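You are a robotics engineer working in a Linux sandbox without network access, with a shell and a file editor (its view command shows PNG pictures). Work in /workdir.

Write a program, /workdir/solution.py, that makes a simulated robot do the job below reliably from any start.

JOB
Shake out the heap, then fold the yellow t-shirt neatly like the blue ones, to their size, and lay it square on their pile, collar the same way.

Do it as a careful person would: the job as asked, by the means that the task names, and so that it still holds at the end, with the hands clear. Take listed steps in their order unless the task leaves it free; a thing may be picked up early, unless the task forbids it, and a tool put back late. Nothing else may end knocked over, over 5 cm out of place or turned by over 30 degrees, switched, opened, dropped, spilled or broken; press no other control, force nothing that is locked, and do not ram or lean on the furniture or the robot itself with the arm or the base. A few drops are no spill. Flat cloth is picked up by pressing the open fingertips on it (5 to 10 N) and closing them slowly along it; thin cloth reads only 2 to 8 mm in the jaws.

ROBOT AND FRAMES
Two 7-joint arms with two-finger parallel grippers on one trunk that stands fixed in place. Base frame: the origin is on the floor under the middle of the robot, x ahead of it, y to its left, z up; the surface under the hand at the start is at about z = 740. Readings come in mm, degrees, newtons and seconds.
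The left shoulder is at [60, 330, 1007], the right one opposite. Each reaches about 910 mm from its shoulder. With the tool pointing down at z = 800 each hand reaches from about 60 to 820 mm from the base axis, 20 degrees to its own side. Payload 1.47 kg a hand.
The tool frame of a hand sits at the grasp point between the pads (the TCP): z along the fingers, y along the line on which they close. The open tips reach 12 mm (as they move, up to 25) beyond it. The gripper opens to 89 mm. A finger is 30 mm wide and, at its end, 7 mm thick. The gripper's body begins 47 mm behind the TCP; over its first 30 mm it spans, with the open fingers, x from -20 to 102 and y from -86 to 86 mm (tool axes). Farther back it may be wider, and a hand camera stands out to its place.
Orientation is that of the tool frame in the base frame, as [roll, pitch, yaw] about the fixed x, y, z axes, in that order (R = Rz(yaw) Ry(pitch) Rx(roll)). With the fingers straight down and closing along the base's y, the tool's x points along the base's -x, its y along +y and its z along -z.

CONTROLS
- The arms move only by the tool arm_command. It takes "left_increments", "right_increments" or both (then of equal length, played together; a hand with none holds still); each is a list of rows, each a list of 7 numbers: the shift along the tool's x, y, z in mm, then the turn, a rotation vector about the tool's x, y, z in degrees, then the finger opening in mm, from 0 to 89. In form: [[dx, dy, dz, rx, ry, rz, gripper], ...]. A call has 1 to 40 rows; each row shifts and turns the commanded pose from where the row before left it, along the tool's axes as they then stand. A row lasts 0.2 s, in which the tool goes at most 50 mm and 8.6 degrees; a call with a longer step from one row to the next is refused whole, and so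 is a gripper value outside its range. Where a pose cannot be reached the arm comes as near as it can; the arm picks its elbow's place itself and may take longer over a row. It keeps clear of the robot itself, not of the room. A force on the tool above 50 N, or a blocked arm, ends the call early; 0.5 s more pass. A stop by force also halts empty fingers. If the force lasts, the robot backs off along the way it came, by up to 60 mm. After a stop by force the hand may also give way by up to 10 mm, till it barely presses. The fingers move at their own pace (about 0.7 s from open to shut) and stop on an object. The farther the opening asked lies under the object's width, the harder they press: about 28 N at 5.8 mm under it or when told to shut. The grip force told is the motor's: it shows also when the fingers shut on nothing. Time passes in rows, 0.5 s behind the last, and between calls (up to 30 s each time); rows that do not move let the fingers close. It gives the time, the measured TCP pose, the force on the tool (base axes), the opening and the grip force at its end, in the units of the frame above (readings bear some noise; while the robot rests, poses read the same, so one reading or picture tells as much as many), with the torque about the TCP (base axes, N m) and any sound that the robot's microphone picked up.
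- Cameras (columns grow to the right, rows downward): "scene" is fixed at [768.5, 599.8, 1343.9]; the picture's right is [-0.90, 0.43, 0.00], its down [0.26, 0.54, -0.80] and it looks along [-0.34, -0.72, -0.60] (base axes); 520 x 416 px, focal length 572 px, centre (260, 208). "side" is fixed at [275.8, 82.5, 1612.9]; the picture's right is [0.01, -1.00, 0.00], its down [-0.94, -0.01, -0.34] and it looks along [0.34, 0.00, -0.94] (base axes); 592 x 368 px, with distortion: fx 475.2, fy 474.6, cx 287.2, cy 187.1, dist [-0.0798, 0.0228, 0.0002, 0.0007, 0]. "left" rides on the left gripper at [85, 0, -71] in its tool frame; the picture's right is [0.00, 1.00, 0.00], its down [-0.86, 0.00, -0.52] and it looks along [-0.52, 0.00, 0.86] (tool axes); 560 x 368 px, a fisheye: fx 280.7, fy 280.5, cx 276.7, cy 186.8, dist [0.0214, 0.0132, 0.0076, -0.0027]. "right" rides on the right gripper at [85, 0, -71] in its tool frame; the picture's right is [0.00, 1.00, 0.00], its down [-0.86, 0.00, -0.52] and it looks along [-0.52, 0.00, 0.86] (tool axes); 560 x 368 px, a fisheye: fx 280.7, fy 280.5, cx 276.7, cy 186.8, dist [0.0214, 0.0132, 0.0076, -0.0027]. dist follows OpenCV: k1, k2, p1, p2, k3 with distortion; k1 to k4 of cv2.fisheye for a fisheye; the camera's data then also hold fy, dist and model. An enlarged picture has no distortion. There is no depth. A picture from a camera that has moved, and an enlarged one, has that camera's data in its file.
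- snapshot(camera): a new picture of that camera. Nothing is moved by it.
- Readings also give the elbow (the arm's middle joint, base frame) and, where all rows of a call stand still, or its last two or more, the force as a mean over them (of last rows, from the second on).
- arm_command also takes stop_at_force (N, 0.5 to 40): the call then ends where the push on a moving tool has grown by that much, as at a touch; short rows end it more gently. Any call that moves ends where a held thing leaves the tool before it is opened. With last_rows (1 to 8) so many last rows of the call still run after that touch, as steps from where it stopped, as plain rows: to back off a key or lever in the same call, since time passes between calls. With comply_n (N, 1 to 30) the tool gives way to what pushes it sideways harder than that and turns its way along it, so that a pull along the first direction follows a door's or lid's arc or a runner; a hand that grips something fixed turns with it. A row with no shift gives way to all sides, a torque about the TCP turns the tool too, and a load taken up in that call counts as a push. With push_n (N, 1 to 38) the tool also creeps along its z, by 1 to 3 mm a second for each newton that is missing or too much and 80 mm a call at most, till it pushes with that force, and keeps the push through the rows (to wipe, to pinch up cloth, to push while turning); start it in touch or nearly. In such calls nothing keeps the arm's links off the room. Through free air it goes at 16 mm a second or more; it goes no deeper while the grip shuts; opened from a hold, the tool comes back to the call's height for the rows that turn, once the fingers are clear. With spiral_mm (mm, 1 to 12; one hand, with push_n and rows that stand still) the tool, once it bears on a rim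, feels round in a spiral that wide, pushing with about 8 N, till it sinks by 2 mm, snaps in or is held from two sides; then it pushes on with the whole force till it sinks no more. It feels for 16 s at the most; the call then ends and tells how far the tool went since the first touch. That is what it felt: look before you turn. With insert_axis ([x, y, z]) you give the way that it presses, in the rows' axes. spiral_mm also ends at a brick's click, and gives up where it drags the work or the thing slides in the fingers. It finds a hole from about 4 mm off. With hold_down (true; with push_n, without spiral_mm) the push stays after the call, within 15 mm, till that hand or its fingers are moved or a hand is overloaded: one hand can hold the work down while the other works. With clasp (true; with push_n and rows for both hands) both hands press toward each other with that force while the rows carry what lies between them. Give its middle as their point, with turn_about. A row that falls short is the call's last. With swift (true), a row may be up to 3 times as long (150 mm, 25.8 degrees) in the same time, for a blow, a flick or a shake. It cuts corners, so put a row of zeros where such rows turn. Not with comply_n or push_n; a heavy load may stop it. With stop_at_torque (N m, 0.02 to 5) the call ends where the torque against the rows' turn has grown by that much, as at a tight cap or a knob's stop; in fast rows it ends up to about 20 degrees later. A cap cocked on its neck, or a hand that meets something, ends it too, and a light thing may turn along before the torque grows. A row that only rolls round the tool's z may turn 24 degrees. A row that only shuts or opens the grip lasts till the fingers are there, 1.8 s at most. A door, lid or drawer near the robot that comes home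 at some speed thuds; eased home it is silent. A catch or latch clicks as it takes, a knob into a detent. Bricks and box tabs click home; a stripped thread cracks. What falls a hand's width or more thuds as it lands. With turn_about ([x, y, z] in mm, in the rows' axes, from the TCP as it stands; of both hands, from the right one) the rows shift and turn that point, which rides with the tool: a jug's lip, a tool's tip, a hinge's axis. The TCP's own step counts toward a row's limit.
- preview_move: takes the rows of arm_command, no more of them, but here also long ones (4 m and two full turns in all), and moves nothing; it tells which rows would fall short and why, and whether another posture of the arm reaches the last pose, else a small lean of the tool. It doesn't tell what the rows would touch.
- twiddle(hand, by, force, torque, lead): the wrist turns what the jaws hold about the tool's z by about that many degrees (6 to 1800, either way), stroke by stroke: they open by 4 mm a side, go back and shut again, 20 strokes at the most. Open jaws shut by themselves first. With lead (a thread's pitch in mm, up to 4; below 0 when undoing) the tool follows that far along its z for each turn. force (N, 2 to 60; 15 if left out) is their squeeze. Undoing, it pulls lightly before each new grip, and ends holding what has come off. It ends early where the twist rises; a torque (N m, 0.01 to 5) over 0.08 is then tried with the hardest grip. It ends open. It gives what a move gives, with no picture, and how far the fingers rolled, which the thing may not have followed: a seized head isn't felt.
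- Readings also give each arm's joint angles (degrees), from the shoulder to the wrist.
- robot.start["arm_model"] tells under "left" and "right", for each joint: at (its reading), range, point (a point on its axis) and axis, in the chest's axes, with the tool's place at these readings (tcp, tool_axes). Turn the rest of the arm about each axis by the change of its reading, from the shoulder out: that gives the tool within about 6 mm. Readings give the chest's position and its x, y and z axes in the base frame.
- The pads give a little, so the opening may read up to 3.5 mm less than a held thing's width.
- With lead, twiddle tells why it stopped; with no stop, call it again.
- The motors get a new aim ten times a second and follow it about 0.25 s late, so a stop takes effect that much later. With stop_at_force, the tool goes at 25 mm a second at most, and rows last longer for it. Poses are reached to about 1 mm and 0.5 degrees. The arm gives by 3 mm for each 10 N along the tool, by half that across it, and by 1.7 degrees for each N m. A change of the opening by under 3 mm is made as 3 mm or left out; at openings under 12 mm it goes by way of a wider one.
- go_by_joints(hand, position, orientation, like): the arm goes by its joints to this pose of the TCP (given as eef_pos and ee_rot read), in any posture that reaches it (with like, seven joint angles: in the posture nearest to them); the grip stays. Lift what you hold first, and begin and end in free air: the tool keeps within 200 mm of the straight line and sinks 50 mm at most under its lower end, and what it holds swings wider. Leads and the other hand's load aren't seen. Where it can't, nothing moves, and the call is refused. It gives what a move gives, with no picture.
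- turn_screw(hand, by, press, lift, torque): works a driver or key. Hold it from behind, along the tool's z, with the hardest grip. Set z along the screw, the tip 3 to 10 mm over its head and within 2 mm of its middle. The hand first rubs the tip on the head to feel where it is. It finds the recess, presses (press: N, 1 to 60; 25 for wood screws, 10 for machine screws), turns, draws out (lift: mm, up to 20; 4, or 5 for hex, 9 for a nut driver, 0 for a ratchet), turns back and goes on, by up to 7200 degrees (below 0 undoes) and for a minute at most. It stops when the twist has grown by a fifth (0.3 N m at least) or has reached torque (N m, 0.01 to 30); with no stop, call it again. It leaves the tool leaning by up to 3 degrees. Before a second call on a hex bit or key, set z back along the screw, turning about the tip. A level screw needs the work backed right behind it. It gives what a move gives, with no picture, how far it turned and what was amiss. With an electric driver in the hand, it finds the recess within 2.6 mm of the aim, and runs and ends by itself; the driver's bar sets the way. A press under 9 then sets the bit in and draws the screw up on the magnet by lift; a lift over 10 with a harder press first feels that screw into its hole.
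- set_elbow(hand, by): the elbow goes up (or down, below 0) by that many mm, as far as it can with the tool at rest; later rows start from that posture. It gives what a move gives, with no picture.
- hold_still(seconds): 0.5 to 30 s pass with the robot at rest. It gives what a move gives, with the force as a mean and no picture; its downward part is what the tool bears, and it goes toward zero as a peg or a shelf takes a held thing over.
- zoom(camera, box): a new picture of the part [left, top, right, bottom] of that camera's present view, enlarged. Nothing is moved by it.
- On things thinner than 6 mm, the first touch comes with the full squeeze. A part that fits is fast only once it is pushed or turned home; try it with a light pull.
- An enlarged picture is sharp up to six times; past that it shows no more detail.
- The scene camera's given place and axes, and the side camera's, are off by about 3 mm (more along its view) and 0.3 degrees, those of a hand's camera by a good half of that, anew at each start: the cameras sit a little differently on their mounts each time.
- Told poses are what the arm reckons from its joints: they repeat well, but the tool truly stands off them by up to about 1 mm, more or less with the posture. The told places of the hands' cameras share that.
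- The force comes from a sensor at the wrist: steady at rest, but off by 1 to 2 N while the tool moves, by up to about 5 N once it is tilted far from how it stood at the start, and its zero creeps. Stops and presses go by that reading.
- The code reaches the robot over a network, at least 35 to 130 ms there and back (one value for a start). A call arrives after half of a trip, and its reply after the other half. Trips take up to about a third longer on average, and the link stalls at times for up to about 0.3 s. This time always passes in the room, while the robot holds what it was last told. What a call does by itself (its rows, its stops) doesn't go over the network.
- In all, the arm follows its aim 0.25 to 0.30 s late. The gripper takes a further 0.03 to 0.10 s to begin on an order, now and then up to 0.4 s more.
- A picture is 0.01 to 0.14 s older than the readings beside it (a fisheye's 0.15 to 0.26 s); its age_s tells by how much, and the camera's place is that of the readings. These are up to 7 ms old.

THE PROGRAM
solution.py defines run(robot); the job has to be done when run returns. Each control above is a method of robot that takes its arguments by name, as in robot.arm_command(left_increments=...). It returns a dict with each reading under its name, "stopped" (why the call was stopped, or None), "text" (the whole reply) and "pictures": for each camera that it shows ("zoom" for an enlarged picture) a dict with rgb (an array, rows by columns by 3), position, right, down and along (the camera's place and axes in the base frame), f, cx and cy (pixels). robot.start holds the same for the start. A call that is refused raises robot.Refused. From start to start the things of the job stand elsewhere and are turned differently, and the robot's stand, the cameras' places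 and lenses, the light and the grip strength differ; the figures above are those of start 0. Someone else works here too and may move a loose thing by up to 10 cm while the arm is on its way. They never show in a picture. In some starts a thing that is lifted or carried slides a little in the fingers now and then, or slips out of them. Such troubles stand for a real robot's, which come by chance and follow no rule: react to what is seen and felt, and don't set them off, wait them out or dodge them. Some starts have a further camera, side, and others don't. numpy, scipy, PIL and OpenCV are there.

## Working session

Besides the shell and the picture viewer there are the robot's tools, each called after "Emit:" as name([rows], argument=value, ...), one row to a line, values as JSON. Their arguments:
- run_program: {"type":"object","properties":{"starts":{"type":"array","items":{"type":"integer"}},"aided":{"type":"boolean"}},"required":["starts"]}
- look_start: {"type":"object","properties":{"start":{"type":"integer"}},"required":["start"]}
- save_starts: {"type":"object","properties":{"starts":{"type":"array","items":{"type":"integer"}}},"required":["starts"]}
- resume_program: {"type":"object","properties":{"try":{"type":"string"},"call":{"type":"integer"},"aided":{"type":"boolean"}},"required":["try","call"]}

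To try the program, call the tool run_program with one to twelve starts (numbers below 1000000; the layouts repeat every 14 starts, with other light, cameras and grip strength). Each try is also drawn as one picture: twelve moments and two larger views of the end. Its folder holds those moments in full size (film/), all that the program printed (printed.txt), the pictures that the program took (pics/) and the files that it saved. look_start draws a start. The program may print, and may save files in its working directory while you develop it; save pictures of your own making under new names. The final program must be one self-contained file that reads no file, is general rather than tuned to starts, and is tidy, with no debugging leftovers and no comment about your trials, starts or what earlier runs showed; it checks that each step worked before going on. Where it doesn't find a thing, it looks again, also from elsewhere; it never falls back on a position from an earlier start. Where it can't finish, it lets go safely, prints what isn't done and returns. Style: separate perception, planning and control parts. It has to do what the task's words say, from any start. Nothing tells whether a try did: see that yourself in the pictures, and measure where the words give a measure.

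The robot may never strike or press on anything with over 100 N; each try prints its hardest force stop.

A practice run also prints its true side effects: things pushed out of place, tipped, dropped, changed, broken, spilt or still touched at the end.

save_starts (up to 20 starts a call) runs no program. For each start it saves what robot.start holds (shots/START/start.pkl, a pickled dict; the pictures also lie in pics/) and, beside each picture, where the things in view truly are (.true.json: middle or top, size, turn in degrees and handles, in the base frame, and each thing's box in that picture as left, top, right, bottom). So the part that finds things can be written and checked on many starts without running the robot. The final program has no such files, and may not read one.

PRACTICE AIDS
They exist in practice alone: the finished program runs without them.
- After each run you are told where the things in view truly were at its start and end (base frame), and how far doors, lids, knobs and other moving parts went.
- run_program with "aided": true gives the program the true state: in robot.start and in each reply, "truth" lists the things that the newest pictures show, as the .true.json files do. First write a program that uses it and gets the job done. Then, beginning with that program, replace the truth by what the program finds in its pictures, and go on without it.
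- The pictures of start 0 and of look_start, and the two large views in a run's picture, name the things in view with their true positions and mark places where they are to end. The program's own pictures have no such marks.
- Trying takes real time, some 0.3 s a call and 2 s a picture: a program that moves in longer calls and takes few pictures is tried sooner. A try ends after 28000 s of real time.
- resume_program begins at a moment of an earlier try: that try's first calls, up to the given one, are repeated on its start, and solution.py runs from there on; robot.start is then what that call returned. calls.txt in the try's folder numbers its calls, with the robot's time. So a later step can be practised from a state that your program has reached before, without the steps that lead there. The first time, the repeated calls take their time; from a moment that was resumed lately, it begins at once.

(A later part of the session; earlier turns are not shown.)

```bash
cd /workdir && ls && wc -l src/* dev/* && cat dev/j4.py
```

```text
dev
pics
runs
shots
solution.py
src
start0
tmp
    48 src/a_head.py
   110 src/b2_pattern.py
    96 src/b_camera.py
   314 src/c_plan.py
   161 src/d_control.py
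    74 src/z_debug.py
     2 dev/b.sh
    13 dev/brief.py
     9 dev/build.py
    51 dev/chain2d.py
    10 dev/crop.py
    37 dev/data.py
    57 dev/dry.py
    28 dev/e1.py
    57 dev/e2.py
   127 dev/e3.py
    32 dev/e4.py
    56 dev/fake.py
     4 dev/grid.sh
   283 dev/j1.py
   303 dev/j2.py
   307 dev/j3.py
   309 dev/j4.py
    33 dev/kin.py
   155 dev/lib0.py
    15 dev/mont.py
    21 dev/off.py
    16 dev/util.py
     5 dev/v1.py
     4 dev/v2.py
     4 dev/v3.py
     5 dev/v4.py
  2746 total


FOLD_U, FOLD_V = 96.0, 185.0
FULL = list(PATTERN.values())
FOLDED = [(FOLD_U - 2, 0), (FOLD_U - 2, 399), PATTERN["neck"], PATTERN["nape"]]
X = {}


def outline_of(left, right):
    return np.vstack([np.array(left, float), np.array(right, float)[::-1] * [-1, 1]])


def survey(arms, lane, name):
    arms.withdraw({hand: looking(hand, np.array([565, lane.origin[1] + 133 * SIDE[hand], 1290]), -70.0 * SIDE[hand])
                   for hand in HANDS})
    views = [arms.view(hand) for hand in HANDS]
    chart = Chart(views)
    mask = chart.shirt()
    if name != "heap":
        arms.close_up("left", views[0], [above(p, 0) for p in chart.outline(mask)])
    return chart, mask


def free_tips(chart, mask):
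    inside = ndimage.binary_erosion(chart.seen, iterations=6)
    return [tip for tip in tips(chart, mask) if chart.sample(inside, [tip[0]])[0] > 0.5]


def pinch_tip(arms, hand, tip):
    lifted = lambda hand, plan: [(0.3 * abs(plan.shut.yaw + 70 * SIDE[hand]), [reaching(hand, above(plan.grasp.point, 150), plan.shut.yaw)])]
    plan = best_plans({hand: with_routes(hand, [tip_grasp(*tip[:2])], lifted)}, arms.foresee)[1][hand]
    arms.pinch({hand: plan._replace(hover=plan.hover._replace(position=plan.hover.position + [0, 0, 50]))})


def drag_tail(arms, hand, lane):
    s, tip, yaw = SIDE[hand], arms.tip(hand), arms.pose(hand).yaw
    top = above(lane.world([-s * 260, 115]), 485)
    arms.move([{hand: pose} for pose in (
        reaching(hand, tip + [0, 0, 150], yaw),
        reaching(hand, above((tip + top)[:2] / 2, 455), -70.0 * s),
        reaching(hand, top, -70.0 * s),
        reaching(hand, above(lane.world([s * 270, 120]), 85), -70.0 * s))])
    arms.check_hold([hand])


def take_tail(arms, hand, lane):
    s = SIDE[hand]
    holder = arms.position(OTHER[hand])
    arms.withdraw({hand: looking(hand, above(lane.world([s * 130, 125]), 490), -80.0 * s)})
    chart = Chart([arms.view(hand)])
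    mask = chart.shirt()
    found = free_tips(chart, mask)
    tip = max(found, key=lambda t: np.linalg.norm(t[0] - holder[:2]) - 150 * t[2])
    D.chart(chart, "tail", [t[0] for t in found], [[tip[0], tip[0] + 40 * tip[1]]], mask)
    pinch_tip(arms, hand, tip)


def shake(arms, lane):
    swings = [{hand: reaching(hand, arms.tip(hand) + np.append(along * lane.up, rise), arms.pose(hand).yaw, arms.pose(hand).lean) for hand in HANDS}
              for along, rise in ((22, -10), (-55, 25), (60, -25), (-55, 25), (22, -10), (0, 0))]
    arms.move(swings + [{"rows": 2}], 148.0, 25.0, swift=True)
    arms.check_hold(HANDS)


def stretch(arms, lane, yaws, span, station, step, most, force):
    """Draws the hands apart till the cloth between them is just taut; returns their span."""
    def pull(span):
        arms.move([{hand: holding(hand, lane, yaws[hand], span, *station[:3]) for hand in HANDS}])
        arms.check_hold(HANDS)
        return (arms.force("right") - arms.force("left"))[:2] @ across(lane.up) / 2
    slack, gain = pull(span), 0.0
    while span < most and gain < force:
        span += step if gain < force / 3 else step / 2
        gain = pull(span) - slack
    D.log("stretched", span, gain, slack)
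    return span - max(0, gain - force) * 9


def lay(arms, routes, stations):
    arms.follow({hand: routes[hand][:1] for hand in HANDS})
    rows = [station[3] for station in stations[1:]]
    arms.follow({hand: routes[hand][1:-3] for hand in HANDS}, rows, step=148.0, turn=25.0, swift=True)
    arms.check_hold(HANDS)
    arms.follow({hand: routes[hand][-3:] for hand in HANDS})


def shake_out(arms, lane, chart, mask):
    centre = chart.xy[mask].mean(axis=0)
    found = free_tips(chart, mask)
    tip = max(found, key=lambda t: np.linalg.norm(t[0] - centre) - 250 * t[2])
    D.chart(chart, "heap", [t[0] for t in found], [[tip[0], tip[0] + 40 * tip[1]]], mask)
    hand = "left" if tip[0][1] > centre[1] else "right"
    arms.travel({OTHER[hand]: parked(OTHER[hand])})
    pinch_tip(arms, hand, tip)
    drag_tail(arms, hand, lane)
    take_tail(arms, OTHER[hand], lane)
    arms.move([{hand: arms.pose(hand)._replace(grip=OPEN)}])
    arms.travel({hand: parked(hand)})
    hand = OTHER[hand]
    drag_tail(arms, hand, lane)
    take_tail(arms, OTHER[hand], lane)
    line = arms.tip("left") - arms.tip("right")
    span = np.linalg.norm(line) - 30
    yaws = {h: arms.pose(h).yaw + wrap(heading(across(lane.up)) - heading(line)) for h in HANDS}
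    stations = fling(325, 70)
    arms.move([{h: reaching(h, arms.tip(h) + [0, 0, 140], arms.pose(h).yaw) for h in HANDS}])
    span = stretch(arms, lane, yaws, span, stations[0], 50, 640, 1.5)
    routes = {hand: laying(hand, lane, yaws[hand], span, stations) for hand in HANDS}
    arms.follow({hand: routes[hand][:1] for hand in HANDS})
    shake(arms, lane)
    lay(arms, routes, stations)


def corner(match, uv, outward, radius=60.0):
    direction = match.frame.direction(outward)
    near = match.edge[np.linalg.norm(match.edge - match.frame.world(uv), axis=1) < radius]
    return near[np.argmax(near @ direction)], -direction


def spread(arms, lane, match, end, flip):
    """Returns the direction in which the collar should now point."""
    frame = match.frame
    if end == "shoulders":
        u, depth, inward = 120.0, 30.0, -frame.up
        v = np.interp(u, (50, 157), (418, 370))
        hang, way = v - depth, X["shoulders"]
        edges = [match.edge_at((s * u, v)) for s in (1, -1)]
        stations = draw_on(hang, hang + 25) if way > 0 else fling(hang, 15)
    else:
        depth, inward = X["depth"], frame.up
        hang, way = LENGTH - depth, 1 if flip == (frame.up @ lane.up > 0) else -1
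        edges = [match.nearest(corner(match, (s * 160, 0), (s, -1), 70)[0] + 25 * frame.direction((-s, 0))) for s in (1, -1)]
        stations = draw_on(hang, hang) if way > 0 else fling(hang, depth + 10)
    cost, plans = two_handed(*[edge_grasps(edge, inward, depth) for edge in edges], spread_routes(lane, stations), arms.foresee)
    D.plans(f"spread {end} {way}", cost, plans)
    arms.pinch(plans)
    arms.follow({h: plans[h].route[:3] for h in HANDS})
    yaws = {hand: plans[hand].route[2].yaw for hand in HANDS}
    span = np.linalg.norm(plans["left"].grasp.point - plans["right"].grasp.point)
    wider = stretch(arms, lane, yaws, span - 5, stations[0], 22, span + 45, 0.9 if end == "hem" else 0.6) - span
    routes = {hand: [pose._replace(position=pose.position + np.append(SIDE[hand] * wider / 2 * across(lane.up), 0))
                     for pose in plans[hand].route[2:]] for hand in HANDS}
    lay(arms, routes, stations)
    return lane.up * way * (1 if end == "shoulders" else -1)


def ridge_grasps(point, outward, thickness):
    opening = X["ridge"]
    return [Grasp(point - opening / 2 * outward, toward(heading(-outward) + angle), opening, 1.0, thickness, 0.1 * angle ** 2)
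            for angle in (0, 12, -12, 24, -24)]


def tuck(arms, points, outward, height, beyond, thickness, name):
    grasps = [ridge_grasps(point, outward, thickness / 2) for point in points]
    cost, plans = two_handed(*grasps, tuck_routes(outward, height, beyond, thickness), arms.foresee)
    D.plans(name, cost, plans)
    arms.pinch(plans)
    arms.follow({h: plans[h].route[:2] for h in HANDS}, step=32.0)
    arms.robot.snapshot(camera="scene")
    arms.check_hold(HANDS)
    arms.follow({h: plans[h].route[2:5] for h in HANDS}, step=28.0)
    arms.follow({h: plans[h].route[5:] for h in HANDS}, step=28.0)


def fold_side(arms, match, s, beyond, u=FOLD_U):
    frame = match.frame
    hem = frame.local(match.nearest(frame.world((s * u, 0))))[1]
    points = [frame.world((s * u, v)) for v in (hem + 22, 374)]
    tuck(arms, points, frame.direction((s, 0)), 150.0, beyond, 8.0, "side")


def fold_half(arms, strip):
    tuck(arms, [strip.world((s * 64, FOLD_V)) for s in (1, -1)], -strip.up, 205.0, 8.0, 16.0, "half")


def box_of(chart, mask, up):
    """(frame at the middle, width, length) of the least box round a patch, with its axis near `up`."""
    outline = chart.outline(mask)
    angle = cv2.minAreaRect(outline.astype(np.float32))[2]
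    frame = Frame(np.zeros(2), toward(heading(up) + wrap(angle - heading(up), 90)))
    low, high = np.percentile(frame.local(outline), (3, 97), axis=0)
    return Frame(frame.world((low + high) / 2), frame.up), *(high - low)


def look_at_pile(arms, place):
    arms.withdraw({"left": looking("left", above(place, 400), 0.0)})
    view = arms.view("left")
    arms.close_up("left", view, [above(place + 190 * toward(a), 50) for a in range(0, 360, 45)])
    return Chart([view], z=TABLE_Z + 48)


def stack(arms, edge, up, pile, folded):
    depth = 32.0 if folded else X["ridge"] / 2
    grasps = edge_grasps(edge, up, depth, 9.0, (0,)) if folded else ridge_grasps(edge, -up, 8.0)[:1]
    hang, trail = LENGTH - FOLD_V - depth, pile.up
    goal = pile.world((0, depth - 114.5 - 5))
    turn = wrap(heading(trail) - heading(up))

    def routes(hand, plan):
        p, yaw = plan.grasp.point, plan.shut.yaw
        for extra, tilt in [(e, t) for e in (-360, 0, 360) for t in (36, 24, 12, 0)]:
            end = yaw + turn + extra
            poses = [reaching(hand, above(p + (0.25 if folded else 0.1) * hang * up, 0.5 * hang), yaw),
                     reaching(hand, above(p + (0.6 if folded else 0.2) * hang * up, hang + 95), yaw),
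                     reaching(hand, above(goal + (hang + 25) * trail, hang + 95), end),
                     reaching(hand, above(goal + (hang + 15) * trail, hang + 45), end),
                     reaching(hand, above(goal + (hang / 2 + 30) * trail, hang / 2 + 55), end, 0.4 * tilt * trail),
                     reaching(hand, above(goal + 50 * trail, 92), end, 0.8 * tilt * trail),
                     reaching(hand, above(goal - X["over"] * trail, 68), end, tilt * trail),
                     reaching(hand, above(goal, 66), end, tilt * trail)]
            yield 0.1 * abs(turn + extra) + 36 - tilt, poses + letting_go(hand, poses[-1], -trail)
    cost, plans = best_plans({"left": with_routes("left", grasps, routes)}, arms.foresee)
    plan = plans["left"]
    D.plans("stack", cost, plans)
    arms.travel({"right": parked("right")})
    arms.pinch({"left": plan})
    arms.follow({"left": plan.route[:2]}, step=35.0)
    arms.robot.snapshot(camera="scene")
    arms.follow({"left": plan.route[2:8]}, step=35.0)
    arms.follow({"left": plan.route[8:]}, step=28.0)


def drawn(chart, mask, match, name):
    D.chart(chart, name, [], [match.frame.world(np.vstack([match.pattern, match.pattern[:1]]))], mask)


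def lay_flat(arms, lane, chart, mask):
    last, about = "heap", None
    while arms.reading["t"] < 225:
        try:
            match = Match(chart, mask, about=about)
            front = (mask & (chart.warm > 0.95)).sum() * 4 > 600
            shoulders = [match.agreement((s * 110, 391), 40) for s in (1, -1)]
            hem = min(match.agreement((s * 160, 0), 60) for s in (1, -1))
            rough_hem = min(match.agreement((s * 160, 0), 60, 35) for s in (1, -1))
            sides = min(match.agreement((s * 160, 170), 60) for s in (1, -1))
            collar = match.agreement((0, 410), 75)
            merit = match.merit(match.frame)
            D.log("STATE", last, "merit", merit, "shoulders", shoulders, "hem", hem, rough_hem, "sides", sides, "collar", collar, "front", front, "up", heading(match.frame.up), match.frame.origin, "area", match.area)
            if last != "heap":
                drawn(chart, mask, match, "laid")
            if last == "hem" and front and min(collar, *shoulders) > 0.8 and rough_hem > 0.4:
                return match
            if last == "shoulders" and match.area > 95000 or last != "heap" and match.area > 55000 and hem >= 0.5 and merit > 0.2:
                last = "hem"
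            elif last != "heap" and merit > 0.3 and (np.mean(shoulders) >= 0.5 or last == "hem"):
                last = "shoulders"
            else:
                last, about = "shake", None
                shake_out(arms, lane, chart, mask)
            if last != "shake":
                about = spread(arms, lane, match, last, not front)
        except Setback as trouble:
            D.log("SETBACK", trouble)
            last, about = "setback", None
            let_go(arms)
        chart, mask = survey(arms, lane, "laid")


def let_go(arms):
    try:
        arms.move([{h: arms.pose(h)._replace(grip=60.0) for h in HANDS}])
        arms.move([{h: arms.pose(h)._replace(position=arms.position(h) + [0, 0, max(0, 900 - arms.position(h)[2])]) for h in HANDS}])
    except Setback:
        pass


def run(robot):
    arms = Arms(robot)
    D.arms = arms
    X.update(D.variant(robot))
    lane = Frame(np.array([345.0, 100.0]), np.array([1.0, 0.0]))
    chart, mask = survey(arms, lane, "heap")
    lane = lane._replace(origin=np.array([345.0, 70.0 if chart.xy[mask].mean(axis=0)[1] > 100 else -25.0]))
    top = look_at_pile(arms, chart.xy[chart.blue()].mean(axis=0))
    pile = box_of(top, top.blue(), lane.up)
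    D.log("pile", pile[0].origin, heading(pile[0].up), pile[1:])
    pile = pile[0]
    match = lay_flat(arms, lane, chart, mask)
    if match is None:
        return
    first = min((1, -1), key=lambda s: abs(match.frame.world((s * FOLD_U, 200))[1]))
    fold_side(arms, match, first, X["beyond"])
    chart, mask = survey(arms, lane, "one")
    guess = match.frame._replace(origin=match.frame.world((first * X["beyond"], 0)))
    match = Match(chart, mask, outline_of(*(FOLDED, FULL)[::first]), guess)
    drawn(chart, mask, match, "one")
    D.log("ONE", match.merit(match.frame), match.agreement(), sides_of(match))
    fold_side(arms, match, -first, 4.0)
    chart, mask = survey(arms, lane, "strip")
    match = Match(chart, mask, outline_of(FOLDED, FOLDED), match.frame)
    drawn(chart, mask, match, "strip")
    D.log("STRIP", match.merit(match.frame), match.agreement(), sides_of(match))
    if X["direct"]:
        stack(arms, match.frame.world((0, FOLD_V)), match.frame.up, pile, False)
    else:
        fold_half(arms, match.frame)
        chart, mask = survey(arms, lane, "packet")
        packet, width, length = box_of(chart, mask, match.frame.up)
        D.chart(chart, "packet", [], [packet.world(np.array([[1, 1], [1, -1], [-1, -1], [-1, 1], [1, 1]]) * [width / 2, length / 2])], mask)
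        D.log("PACKET", packet.origin, heading(packet.up), width, length)
        stack(arms, packet.world((0, -length / 2)), packet.up, pile, True)
    look_at_pile(arms, pile.origin)
    arms.robot.snapshot(camera="scene")


def sides_of(match):
    local = match.frame.local(match.edge)
    return [[f(local[abs(local[:, 1] - v) < 8, 0], initial=0) for v in (30, 110, 190, 270, 330, 375)] for f in (np.max, np.min)]
```

```bash
cd /workdir && cat src/a_head.py src/c_plan.py
```

```text
"""Shake out the yellow t-shirt, fold it like the blue ones and lay it on their pile.

Lengths are in mm, angles in degrees, forces in N, places in the robot's base frame.
"""
from collections import namedtuple

import cv2
import numpy as np
from scipy import ndimage
from scipy.spatial import cKDTree
from scipy.spatial.transform import Rotation

HANDS = ("left", "right")
SIDE = {"left": 1, "right": -1}
OTHER = {"left": "right", "right": "left"}
SHOULDER = {"left": np.array([60.0, 330.0, 1007.0]), "right": np.array([60.0, -330.0, 1007.0])}
TABLE_Z = 740.0
OPEN = 89.0
RELEASE = 24.0  # the opening that lets cloth go
TIP = 25.0  # the shut fingers end this far beyond the TCP
FINGER_WIDTH = 30.0
SHAKE_AT = 170.0  # how far along the lane the shirt is shaken


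def unit(v):
    v = np.asarray(v, float)
    return v / max(np.linalg.norm(v), 1e-9)


def heading(v):
    return float(np.degrees(np.arctan2(v[1], v[0])))


def toward(angle):
    return np.array([np.cos(np.radians(angle)), np.sin(np.radians(angle))])


def wrap(angle, period=360.0):
    return (angle + period / 2) % period - period / 2


def across(v):
    return np.array([-v[1], v[0]])


def above(xy, height):
    return np.array([xy[0], xy[1], TABLE_Z + height])



# ---------------------------------------------------------------------------------------------
# Planning: the arms' geometry
# ---------------------------------------------------------------------------------------------

# yaw: where the tool's x (the camera's side) points; lean: the fingers' tilt from straight down, as a level vector
Pose = namedtuple("Pose", "position yaw lean grip")
UPPER_ARM, FOREARM, WRIST_OFFSET, HAND_LENGTH = 297.0, 352.0, 76.0, 246.0
REACH = 628.0  # from the shoulder to the wrist, with the elbow still a little bent
HAND_BALLS = np.array([[0, 0, 0, 28], [0, 32, -60, 40], [0, -32, -60, 40], [85, 0, -71, 32], [45, 0, -105, 38],
                       [0, 0, -120, 52], [0, 0, -185, 52], [0, 0, -250, 58]], float)


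def fingers(lean):
    angle = np.radians(np.hypot(*lean))
    return np.append(np.sin(angle) * unit(lean), -np.cos(angle))


def orientation(yaw, lean):
    c, s = toward(yaw)
    return cv2.Rodrigues(np.radians([lean[1], -lean[0], 0.0]))[0] @ np.array([[c, s, 0], [s, -c, 0], [0, 0, -1]])


def bearing(hand, position):
    return heading(np.asarray(position[:2]) - SHOULDER[hand][:2])


def easy_yaw(hand, position, yaw):
    """Among yaw and its repeats, the one nearest to the middle of the wrist's range."""
    middle = bearing(hand, position)
    return middle + wrap(yaw - middle)


def wrist(hand, pose):
    """The wrist's place, from the shoulder."""
    along = fingers(pose.lean)
    flange = pose.position - HAND_LENGTH * along - SHOULDER[hand]
    return flange - WRIST_OFFSET * unit(flange - (flange @ along) * along)


def strain(hand, pose):
    """Zero for a comfortable pose; grows as the arm has to stretch or the wrist to twist."""
    twist = abs(pose.yaw - bearing(hand, pose.position))
    return 8 * max(0, np.linalg.norm(wrist(hand, pose)) - REACH) + max(0, twist - 115) + 6 * max(0, twist - 145)


def balls(hand, pose, forearm=None):
    """Balls (x, y, z, radius) that cover the hand and the forearm; if that isn't given, the elbow points up."""
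    centres = pose.position + HAND_BALLS[:, :3] @ orientation(pose.yaw, pose.lean).T
    if forearm is None:
        joint = wrist(hand, pose)
        line, length = unit(joint), min(np.linalg.norm(joint), UPPER_ARM + FOREARM)
        along = (UPPER_ARM ** 2 - FOREARM ** 2 + length ** 2) / (2 * length)
        elbow = along * line + np.sqrt(max(UPPER_ARM ** 2 - along ** 2, 0)) * unit([0, 0, 1] - line[2] * line)
        forearm = SHOULDER[hand] + [joint, elbow]
    return np.column_stack([np.vstack([centres, np.linspace(*forearm, 5)]), np.r_[HAND_BALLS[:, 3], 62, 64, 66, 68, 70]])


def clearance(one, other):
    """The least gap between two arms' balls, over the moments (last axis but two) of a move."""
    one, other = one[..., :, None, :], other[..., None, :, :]
    return (np.linalg.norm(one[..., :3] - other[..., :3], axis=-1) - one[..., 3] - other[..., 3]).min(axis=(-1, -2, -3))


def between(a, b, step=48.0, turn=8.3):
    """How many steps it takes from one pose to another."""
    swing = 1.12 * np.hypot(b.yaw - a.yaw, np.linalg.norm(b.lean - a.lean))
    return int(np.ceil(max(1, np.linalg.norm(b.position - a.position) / step, swing / turn)))


def steps(a, b, count):
    return [Pose(*(p + share * (q - p) for p, q in zip(a, b)))._replace(grip=b.grip)
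            for share in np.arange(1, count + 1) / count]


class Chain:
    """An arm's joints. Along a path they turn as little as they can, so the posture can be foreseen."""

    def __init__(self, start, hand):
        model, chest = start["arm_model"][hand], np.array(start["chest axes"], float)
        self.hand, self.at = hand, np.array(model["at"], float)
        self.points = start["chest position"] + np.array(model["point"]) @ chest
        self.axes = np.array([unit(axis) for axis in np.array(model["axis"]) @ chest])
        self.tcp = start["chest position"] + np.array(model["tcp"]) @ chest
        self.tool = (np.array(model["tool_axes"]) @ chest).T
        self.limits = np.array(model["range"], float).T
        self.limits[0, [3, 5]] = 26, 4  # neither a straight elbow nor a straight wrist

    def forward(self, angles):
        turn, shift, points, axes = np.eye(3), np.zeros(3), [], []
        for point, axis, angle in zip(self.points, self.axes, np.radians(angles - self.at)):
            points.append(turn @ point + shift)
            axes.append(turn @ axis)
            turn = turn @ cv2.Rodrigues(axis * angle)[0]
            shift = points[-1] - turn @ point
        return turn @ self.tcp + shift, turn @ self.tool, np.array(points), np.array(axes)

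    def follow(self, angles, pose):
        """The joint angles at a pose near the present one, and the joints' places."""
        for _ in range(3):
            tcp, tool, points, axes = self.forward(angles)
            error = np.r_[pose.position - tcp, 200 * cv2.Rodrigues(orientation(pose.yaw, pose.lean) @ tool.T)[0].ravel()]
            jacobian = np.vstack([np.cross(axes, tcp - points).T, 200 * axes.T])
            angles = angles + np.degrees(jacobian.T @ np.linalg.solve(jacobian @ jacobian.T + 400 * np.eye(6), error))
        return angles, points

    def foresee(self, angles, pose, goals):
        """(the least room in degrees that the joints keep, the balls at each goal) along a route."""
        room, shapes = np.inf, []
        for goal in goals:
            for pose in steps(pose, goal, between(pose, goal, 70.0, 20.0)):
                angles, points = self.follow(angles, pose)
                room = min(room, np.min(angles - self.limits[0]), np.min(self.limits[1] - angles))
            shapes.append(balls(self.hand, goal, points[[5, 3]]))
        return room, np.array(shapes)


def easy_posture(hand, pose):
    """Joint angles with the elbow up, from which the arm can reach out in any direction."""
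    return [30.0, 5.0, -15.0, 90.0, 0.0, 80.0, float(SIDE[hand] * (pose.yaw - bearing(hand, pose.position)))]


def reaching(hand, tip, yaw, lean=(0.0, 0.0), grip=0.0):
    """The pose with the fingertips there, leaning as much farther from the shoulder as reaching takes."""
    outward, tried = toward(bearing(hand, tip)), []
    for extra in range(0, 75, 3):
        tilt = lean + extra * outward
        tried.append(Pose(tip - TIP * fingers(tilt), yaw, tilt, grip))
        if np.linalg.norm(wrist(hand, tried[-1])) <= REACH:
            return tried[-1]
    return min(tried, key=lambda pose: np.linalg.norm(wrist(hand, pose)))


def looking(hand, camera, yaw):
    """The pose in which the hand's camera, at that place, has a clear view of what lies under it."""
    lean = 17 * toward(yaw)
    axes = orientation(yaw, lean)
    return reaching(hand, camera + axes @ ([0, 0, TIP] - HAND_BALLS[3, :3]), yaw, lean, OPEN)


def parked(hand):
    return reaching(hand, np.array([330.0, 480 * SIDE[hand], 1100]), -40.0 * SIDE[hand], grip=OPEN)


# ---------------------------------------------------------------------------------------------
# Planning: pinches and the ways that the hands go with them
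# ---------------------------------------------------------------------------------------------

# The fingers meet at `point`. With sweep 1 the finger that `closing` points to stays put, and the other comes to it.
Grasp = namedtuple("Grasp", "point closing opening sweep thickness cost")
# hover, touch, shut: the poses of the pinch; route: the poses that follow it
Plan = namedtuple("Plan", "cost grasp hover touch shut route")


def tip_grasp(tip, inward):
    return Grasp(tip + 22 * inward, across(inward), 64.0, 0.0, 6.0, 0.0)


def edge_grasps(edge, inward, depth=26.0, thickness=3.0, askew=(0, 15, -15, 30, -30, 50, -50)):
    return [Grasp(edge + depth * inward, toward(heading(inward) + angle), depth + 12, 1.0, thickness,
                  0.5 * abs(angle) + 0.03 * angle ** 2)
            for angle in askew]


def corner_grasps(tip, inward, best, depth=32.0, thickness=3.0):
    """Pinches of a corner from every side; the nearer they close along `best`, the better."""
    grasps = []
    for angle in (-90, -67, -45, -22, 0, 22, 45, 67):
        closing = toward(heading(inward) + angle)
        cost = 0.25 * abs(wrap(heading(closing) - heading(best), 180))
        opening, sweep = (1.9 * depth, 0.0) if abs(angle) > 80 else (0.85 * depth + 12, 1.0)
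        grasps.append(Grasp(tip + depth * inward, closing, opening, sweep, thickness, cost))
    return grasps


def pinch_plans(hand, grasps):
    """The ways for one hand to make one of these pinches."""
    for grasp in grasps:
        for side in (90, -90):
            yaw = easy_yaw(hand, grasp.point, heading(grasp.closing) + side)
            for tilt in (0, 10, -10, 20, -20, 30, 40):
                lean = tilt * toward(yaw)
                corner = FINGER_WIDTH / 2 * np.sin(np.radians(tilt))
                tip = above(grasp.point + 0.6 * corner * toward(yaw), grasp.thickness + abs(corner))
                shut = Pose(tip - TIP * fingers(lean), yaw, lean, 0.0)
                start = tip - np.append(grasp.sweep * grasp.opening / 2 * grasp.closing, 0)
                length = np.interp(grasp.opening, (0, 40, 50, 64, OPEN), (TIP, 23.6, 22, 19.5, 12))
                touch = Pose(start - (length + 2) * fingers(lean), yaw, lean, grasp.opening)
                hover = touch._replace(position=touch.position - 60 * fingers(lean))
                cost = grasp.cost + 0.4 * abs(tilt) + 0.015 * tilt ** 2 + max(strain(hand, pose) for pose in (hover, touch, shut))
                yield Plan(cost, grasp, hover, touch, shut, [])


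def with_routes(hand, grasps, routes, keep=40):
    """Pinch plans, cheapest first, each completed by the (cost, poses) that routes(hand, plan) offers."""
    plans = sorted(pinch_plans(hand, grasps), key=lambda plan: plan.cost)[:keep]
    plans = [plan._replace(cost=plan.cost + cost + max((strain(hand, pose) for pose in poses), default=0), route=poses)
             for plan in plans if plan.cost < plans[0].cost + 120 for cost, poses in routes(hand, plan)]
    return sorted(plans, key=lambda plan: plan.cost)


def stay(hand, plan):
    return [(0.0, [])]


def poses_of(plan):
    return [plan.hover, plan.touch, plan.shut, *plan.route]


def best_plans(options, foresee, margin=15.0):
    """(cost, {hand: plan}) for the cheapest plans that the joints can follow and that keep the arms apart."""
    costs = [np.array([plan.cost for plan in plans]) for plans in options.values()]
    shapes = [np.array([[balls(hand, pose) for pose in poses_of(plan)] for plan in plans], np.float32)
              for hand, plans in options.items()]
    crowding, checked = {}, set()
    while True:
        totals = costs[0] if len(costs) == 1 else costs[0][:, None] + costs[1]
        for row, extra in crowding.items():
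            totals[row] += extra
        best = np.unravel_index(np.argmin(totals), totals.shape)
        if len(best) == 2 and best[0] not in crowding:
            crowding[best[0]] = 4 * np.maximum(0, margin - clearance(shapes[0][best[0]], shapes[1]))
        elif len(checked) > 60 or checked >= set(enumerate(best)):
            return float(totals[best]), {hand: options[hand][k] for hand, k in zip(options, best)}
        else:
            for (which, k), hand in zip(enumerate(best), options):
                if (which, k) not in checked:
                    checked.add((which, k))
                    room, shapes[which][k] = foresee(hand, poses_of(options[hand][k]))
                    costs[which][k] += min(400, 10 * max(0, 14 - room))
                    crowding.pop(best[0], None)


def two_handed(one, other, routes, foresee):
    """The best plans for taking both sets of grasps, whichever hand takes which.

    routes(left's point, right's point) gives the function that offers the ways on from there.
    """
    results = []
    for left, right in ((one, other), (other, one)):
        if left[0].point[1] > right[0].point[1] - 130:
            ways = routes(left[0].point, right[0].point)
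            options = {"left": with_routes("left", left, ways), "right": with_routes("right", right, ways)}
            results.append(best_plans(options, foresee))
    D.log("costs", [r[0] for r in results])  # dbg
    return min(results, key=lambda result: result[0])


def letting_go(hand, pose, away):
    """Poses that open the fingers and draw them off the cloth in the direction `away`."""
    tip = pose.position + TIP * fingers(pose.lean)
    return [pose._replace(grip=RELEASE),
            reaching(hand, tip + np.append(30 * away, X["peel"]), pose.yaw, pose.lean, RELEASE),
            reaching(hand, tip + np.append(38 * away, 80), pose.yaw, pose.lean / 2, RELEASE)]


def tuck_routes(outward, height, beyond, thickness):
    """Routes that lift a fold line till the flap beyond it hangs free, and lay it back with the flap under."""
    stations = [(-0.35 * height, 0.45 * height, 0.0), (-0.92 * height, height, 0.0),
                (-85.0, 62.0 if X["tuck"] == "shallow" else 85.0, 0.6),
                (beyond / 2 - 35, thickness + (14 if X["tuck"] == "shallow" else 30), 0.9), (beyond, thickness + 6, 1.0)]

    def for_points(left, right):
        def routes(hand, plan):
            apart = SIDE[hand] * unit(left - right)
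            sideways = plan.shut.lean - (plan.shut.lean @ outward) * outward
            for tilt, dodge in ((32, 0), (32, 18), (20, 0), (20, 18), (8, 0), (8, 18), (0, 0)):
                poses = [reaching(hand, above(plan.grasp.point + along * outward + (6 - 4 * share) * apart, rise), plan.shut.yaw,
                                  sideways - share * (tilt * outward + dodge * apart)) for along, rise, share in stations]
                yield 0.7 * (32 + poses[-1].lean @ outward) + 0.3 * dodge, poses + letting_go(hand, poses[-1], outward)
        return routes
    return for_points


def holding(hand, lane, yaw, span, along, height, tilt=0.0):
    """One hand's pose when both hold the cloth stretched across the lane."""
    return reaching(hand, above(lane.world([SIDE[hand] * span / 2, along]), height), yaw, tilt * lane.up)


def fling(hang, end):
    """(along, height, tilt, rows) of a swing that throws hanging cloth out, lands it at its farthest and trails it back."""
    far = end + hang + 41
    return [(far - 275, hang + 60, 8, None), (far, hang + 70, 8, 4), (far - 5, hang + 70, 8, 1), (far - 45, hang - 90, 8, 2),
            (end + 215, 140, 12, 7), (end + 85, 50, 18, 5), (end, 14, min(24, 10 + 0.4 * end), 4)]


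def draw_on(hang, end):
    """The same for lowering the cloth before the table's edge and drawing it onto the table."""
    return [(60, hang + 60, 0, None), (-55, hang + 60, 0, 5), (-55, hang - 70, 0, 4), (60, hang - 170, 0, 5),
            (end - 190, 120, 0, 5), (end - 80, 50, -8, 5), (end, 14, -16, 4)]


def laying(hand, lane, yaw, span, stations):
    poses = [holding(hand, lane, yaw, span, *station[:3]) for station in stations]
    return poses + letting_go(hand, poses[-1], np.sign(stations[-1][0] - stations[-2][0]) * lane.up)


def spread_routes(lane, stations):
    """Routes that lift cloth by two points till it hangs free over the lane, then lay it down."""
    def for_points(left, right):
        span, turn = np.linalg.norm(left - right), wrap(heading(across(lane.up)) - heading(left - right))

        def routes(hand, plan):
            yaw = plan.shut.yaw + turn
            along, height = stations[0][:2]
            halfway = Frame(((left + right) / 2 + lane.world([0, along])) / 2, toward(heading(lane.up) - turn / 2))
            for share in (1.0, 0.5):
                leaning = [(*station[:2], share * station[2]) for station in stations]
                yield 0.3 * abs(turn) + 25 * (1 - share), [
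                    reaching(hand, above(plan.grasp.point, 110), plan.shut.yaw, plan.shut.lean),
                    holding(hand, halfway, yaw - turn / 2, span, 0, height / 2 + 60), *laying(hand, lane, yaw, span, leaning)]
        return routes
    return for_points
```

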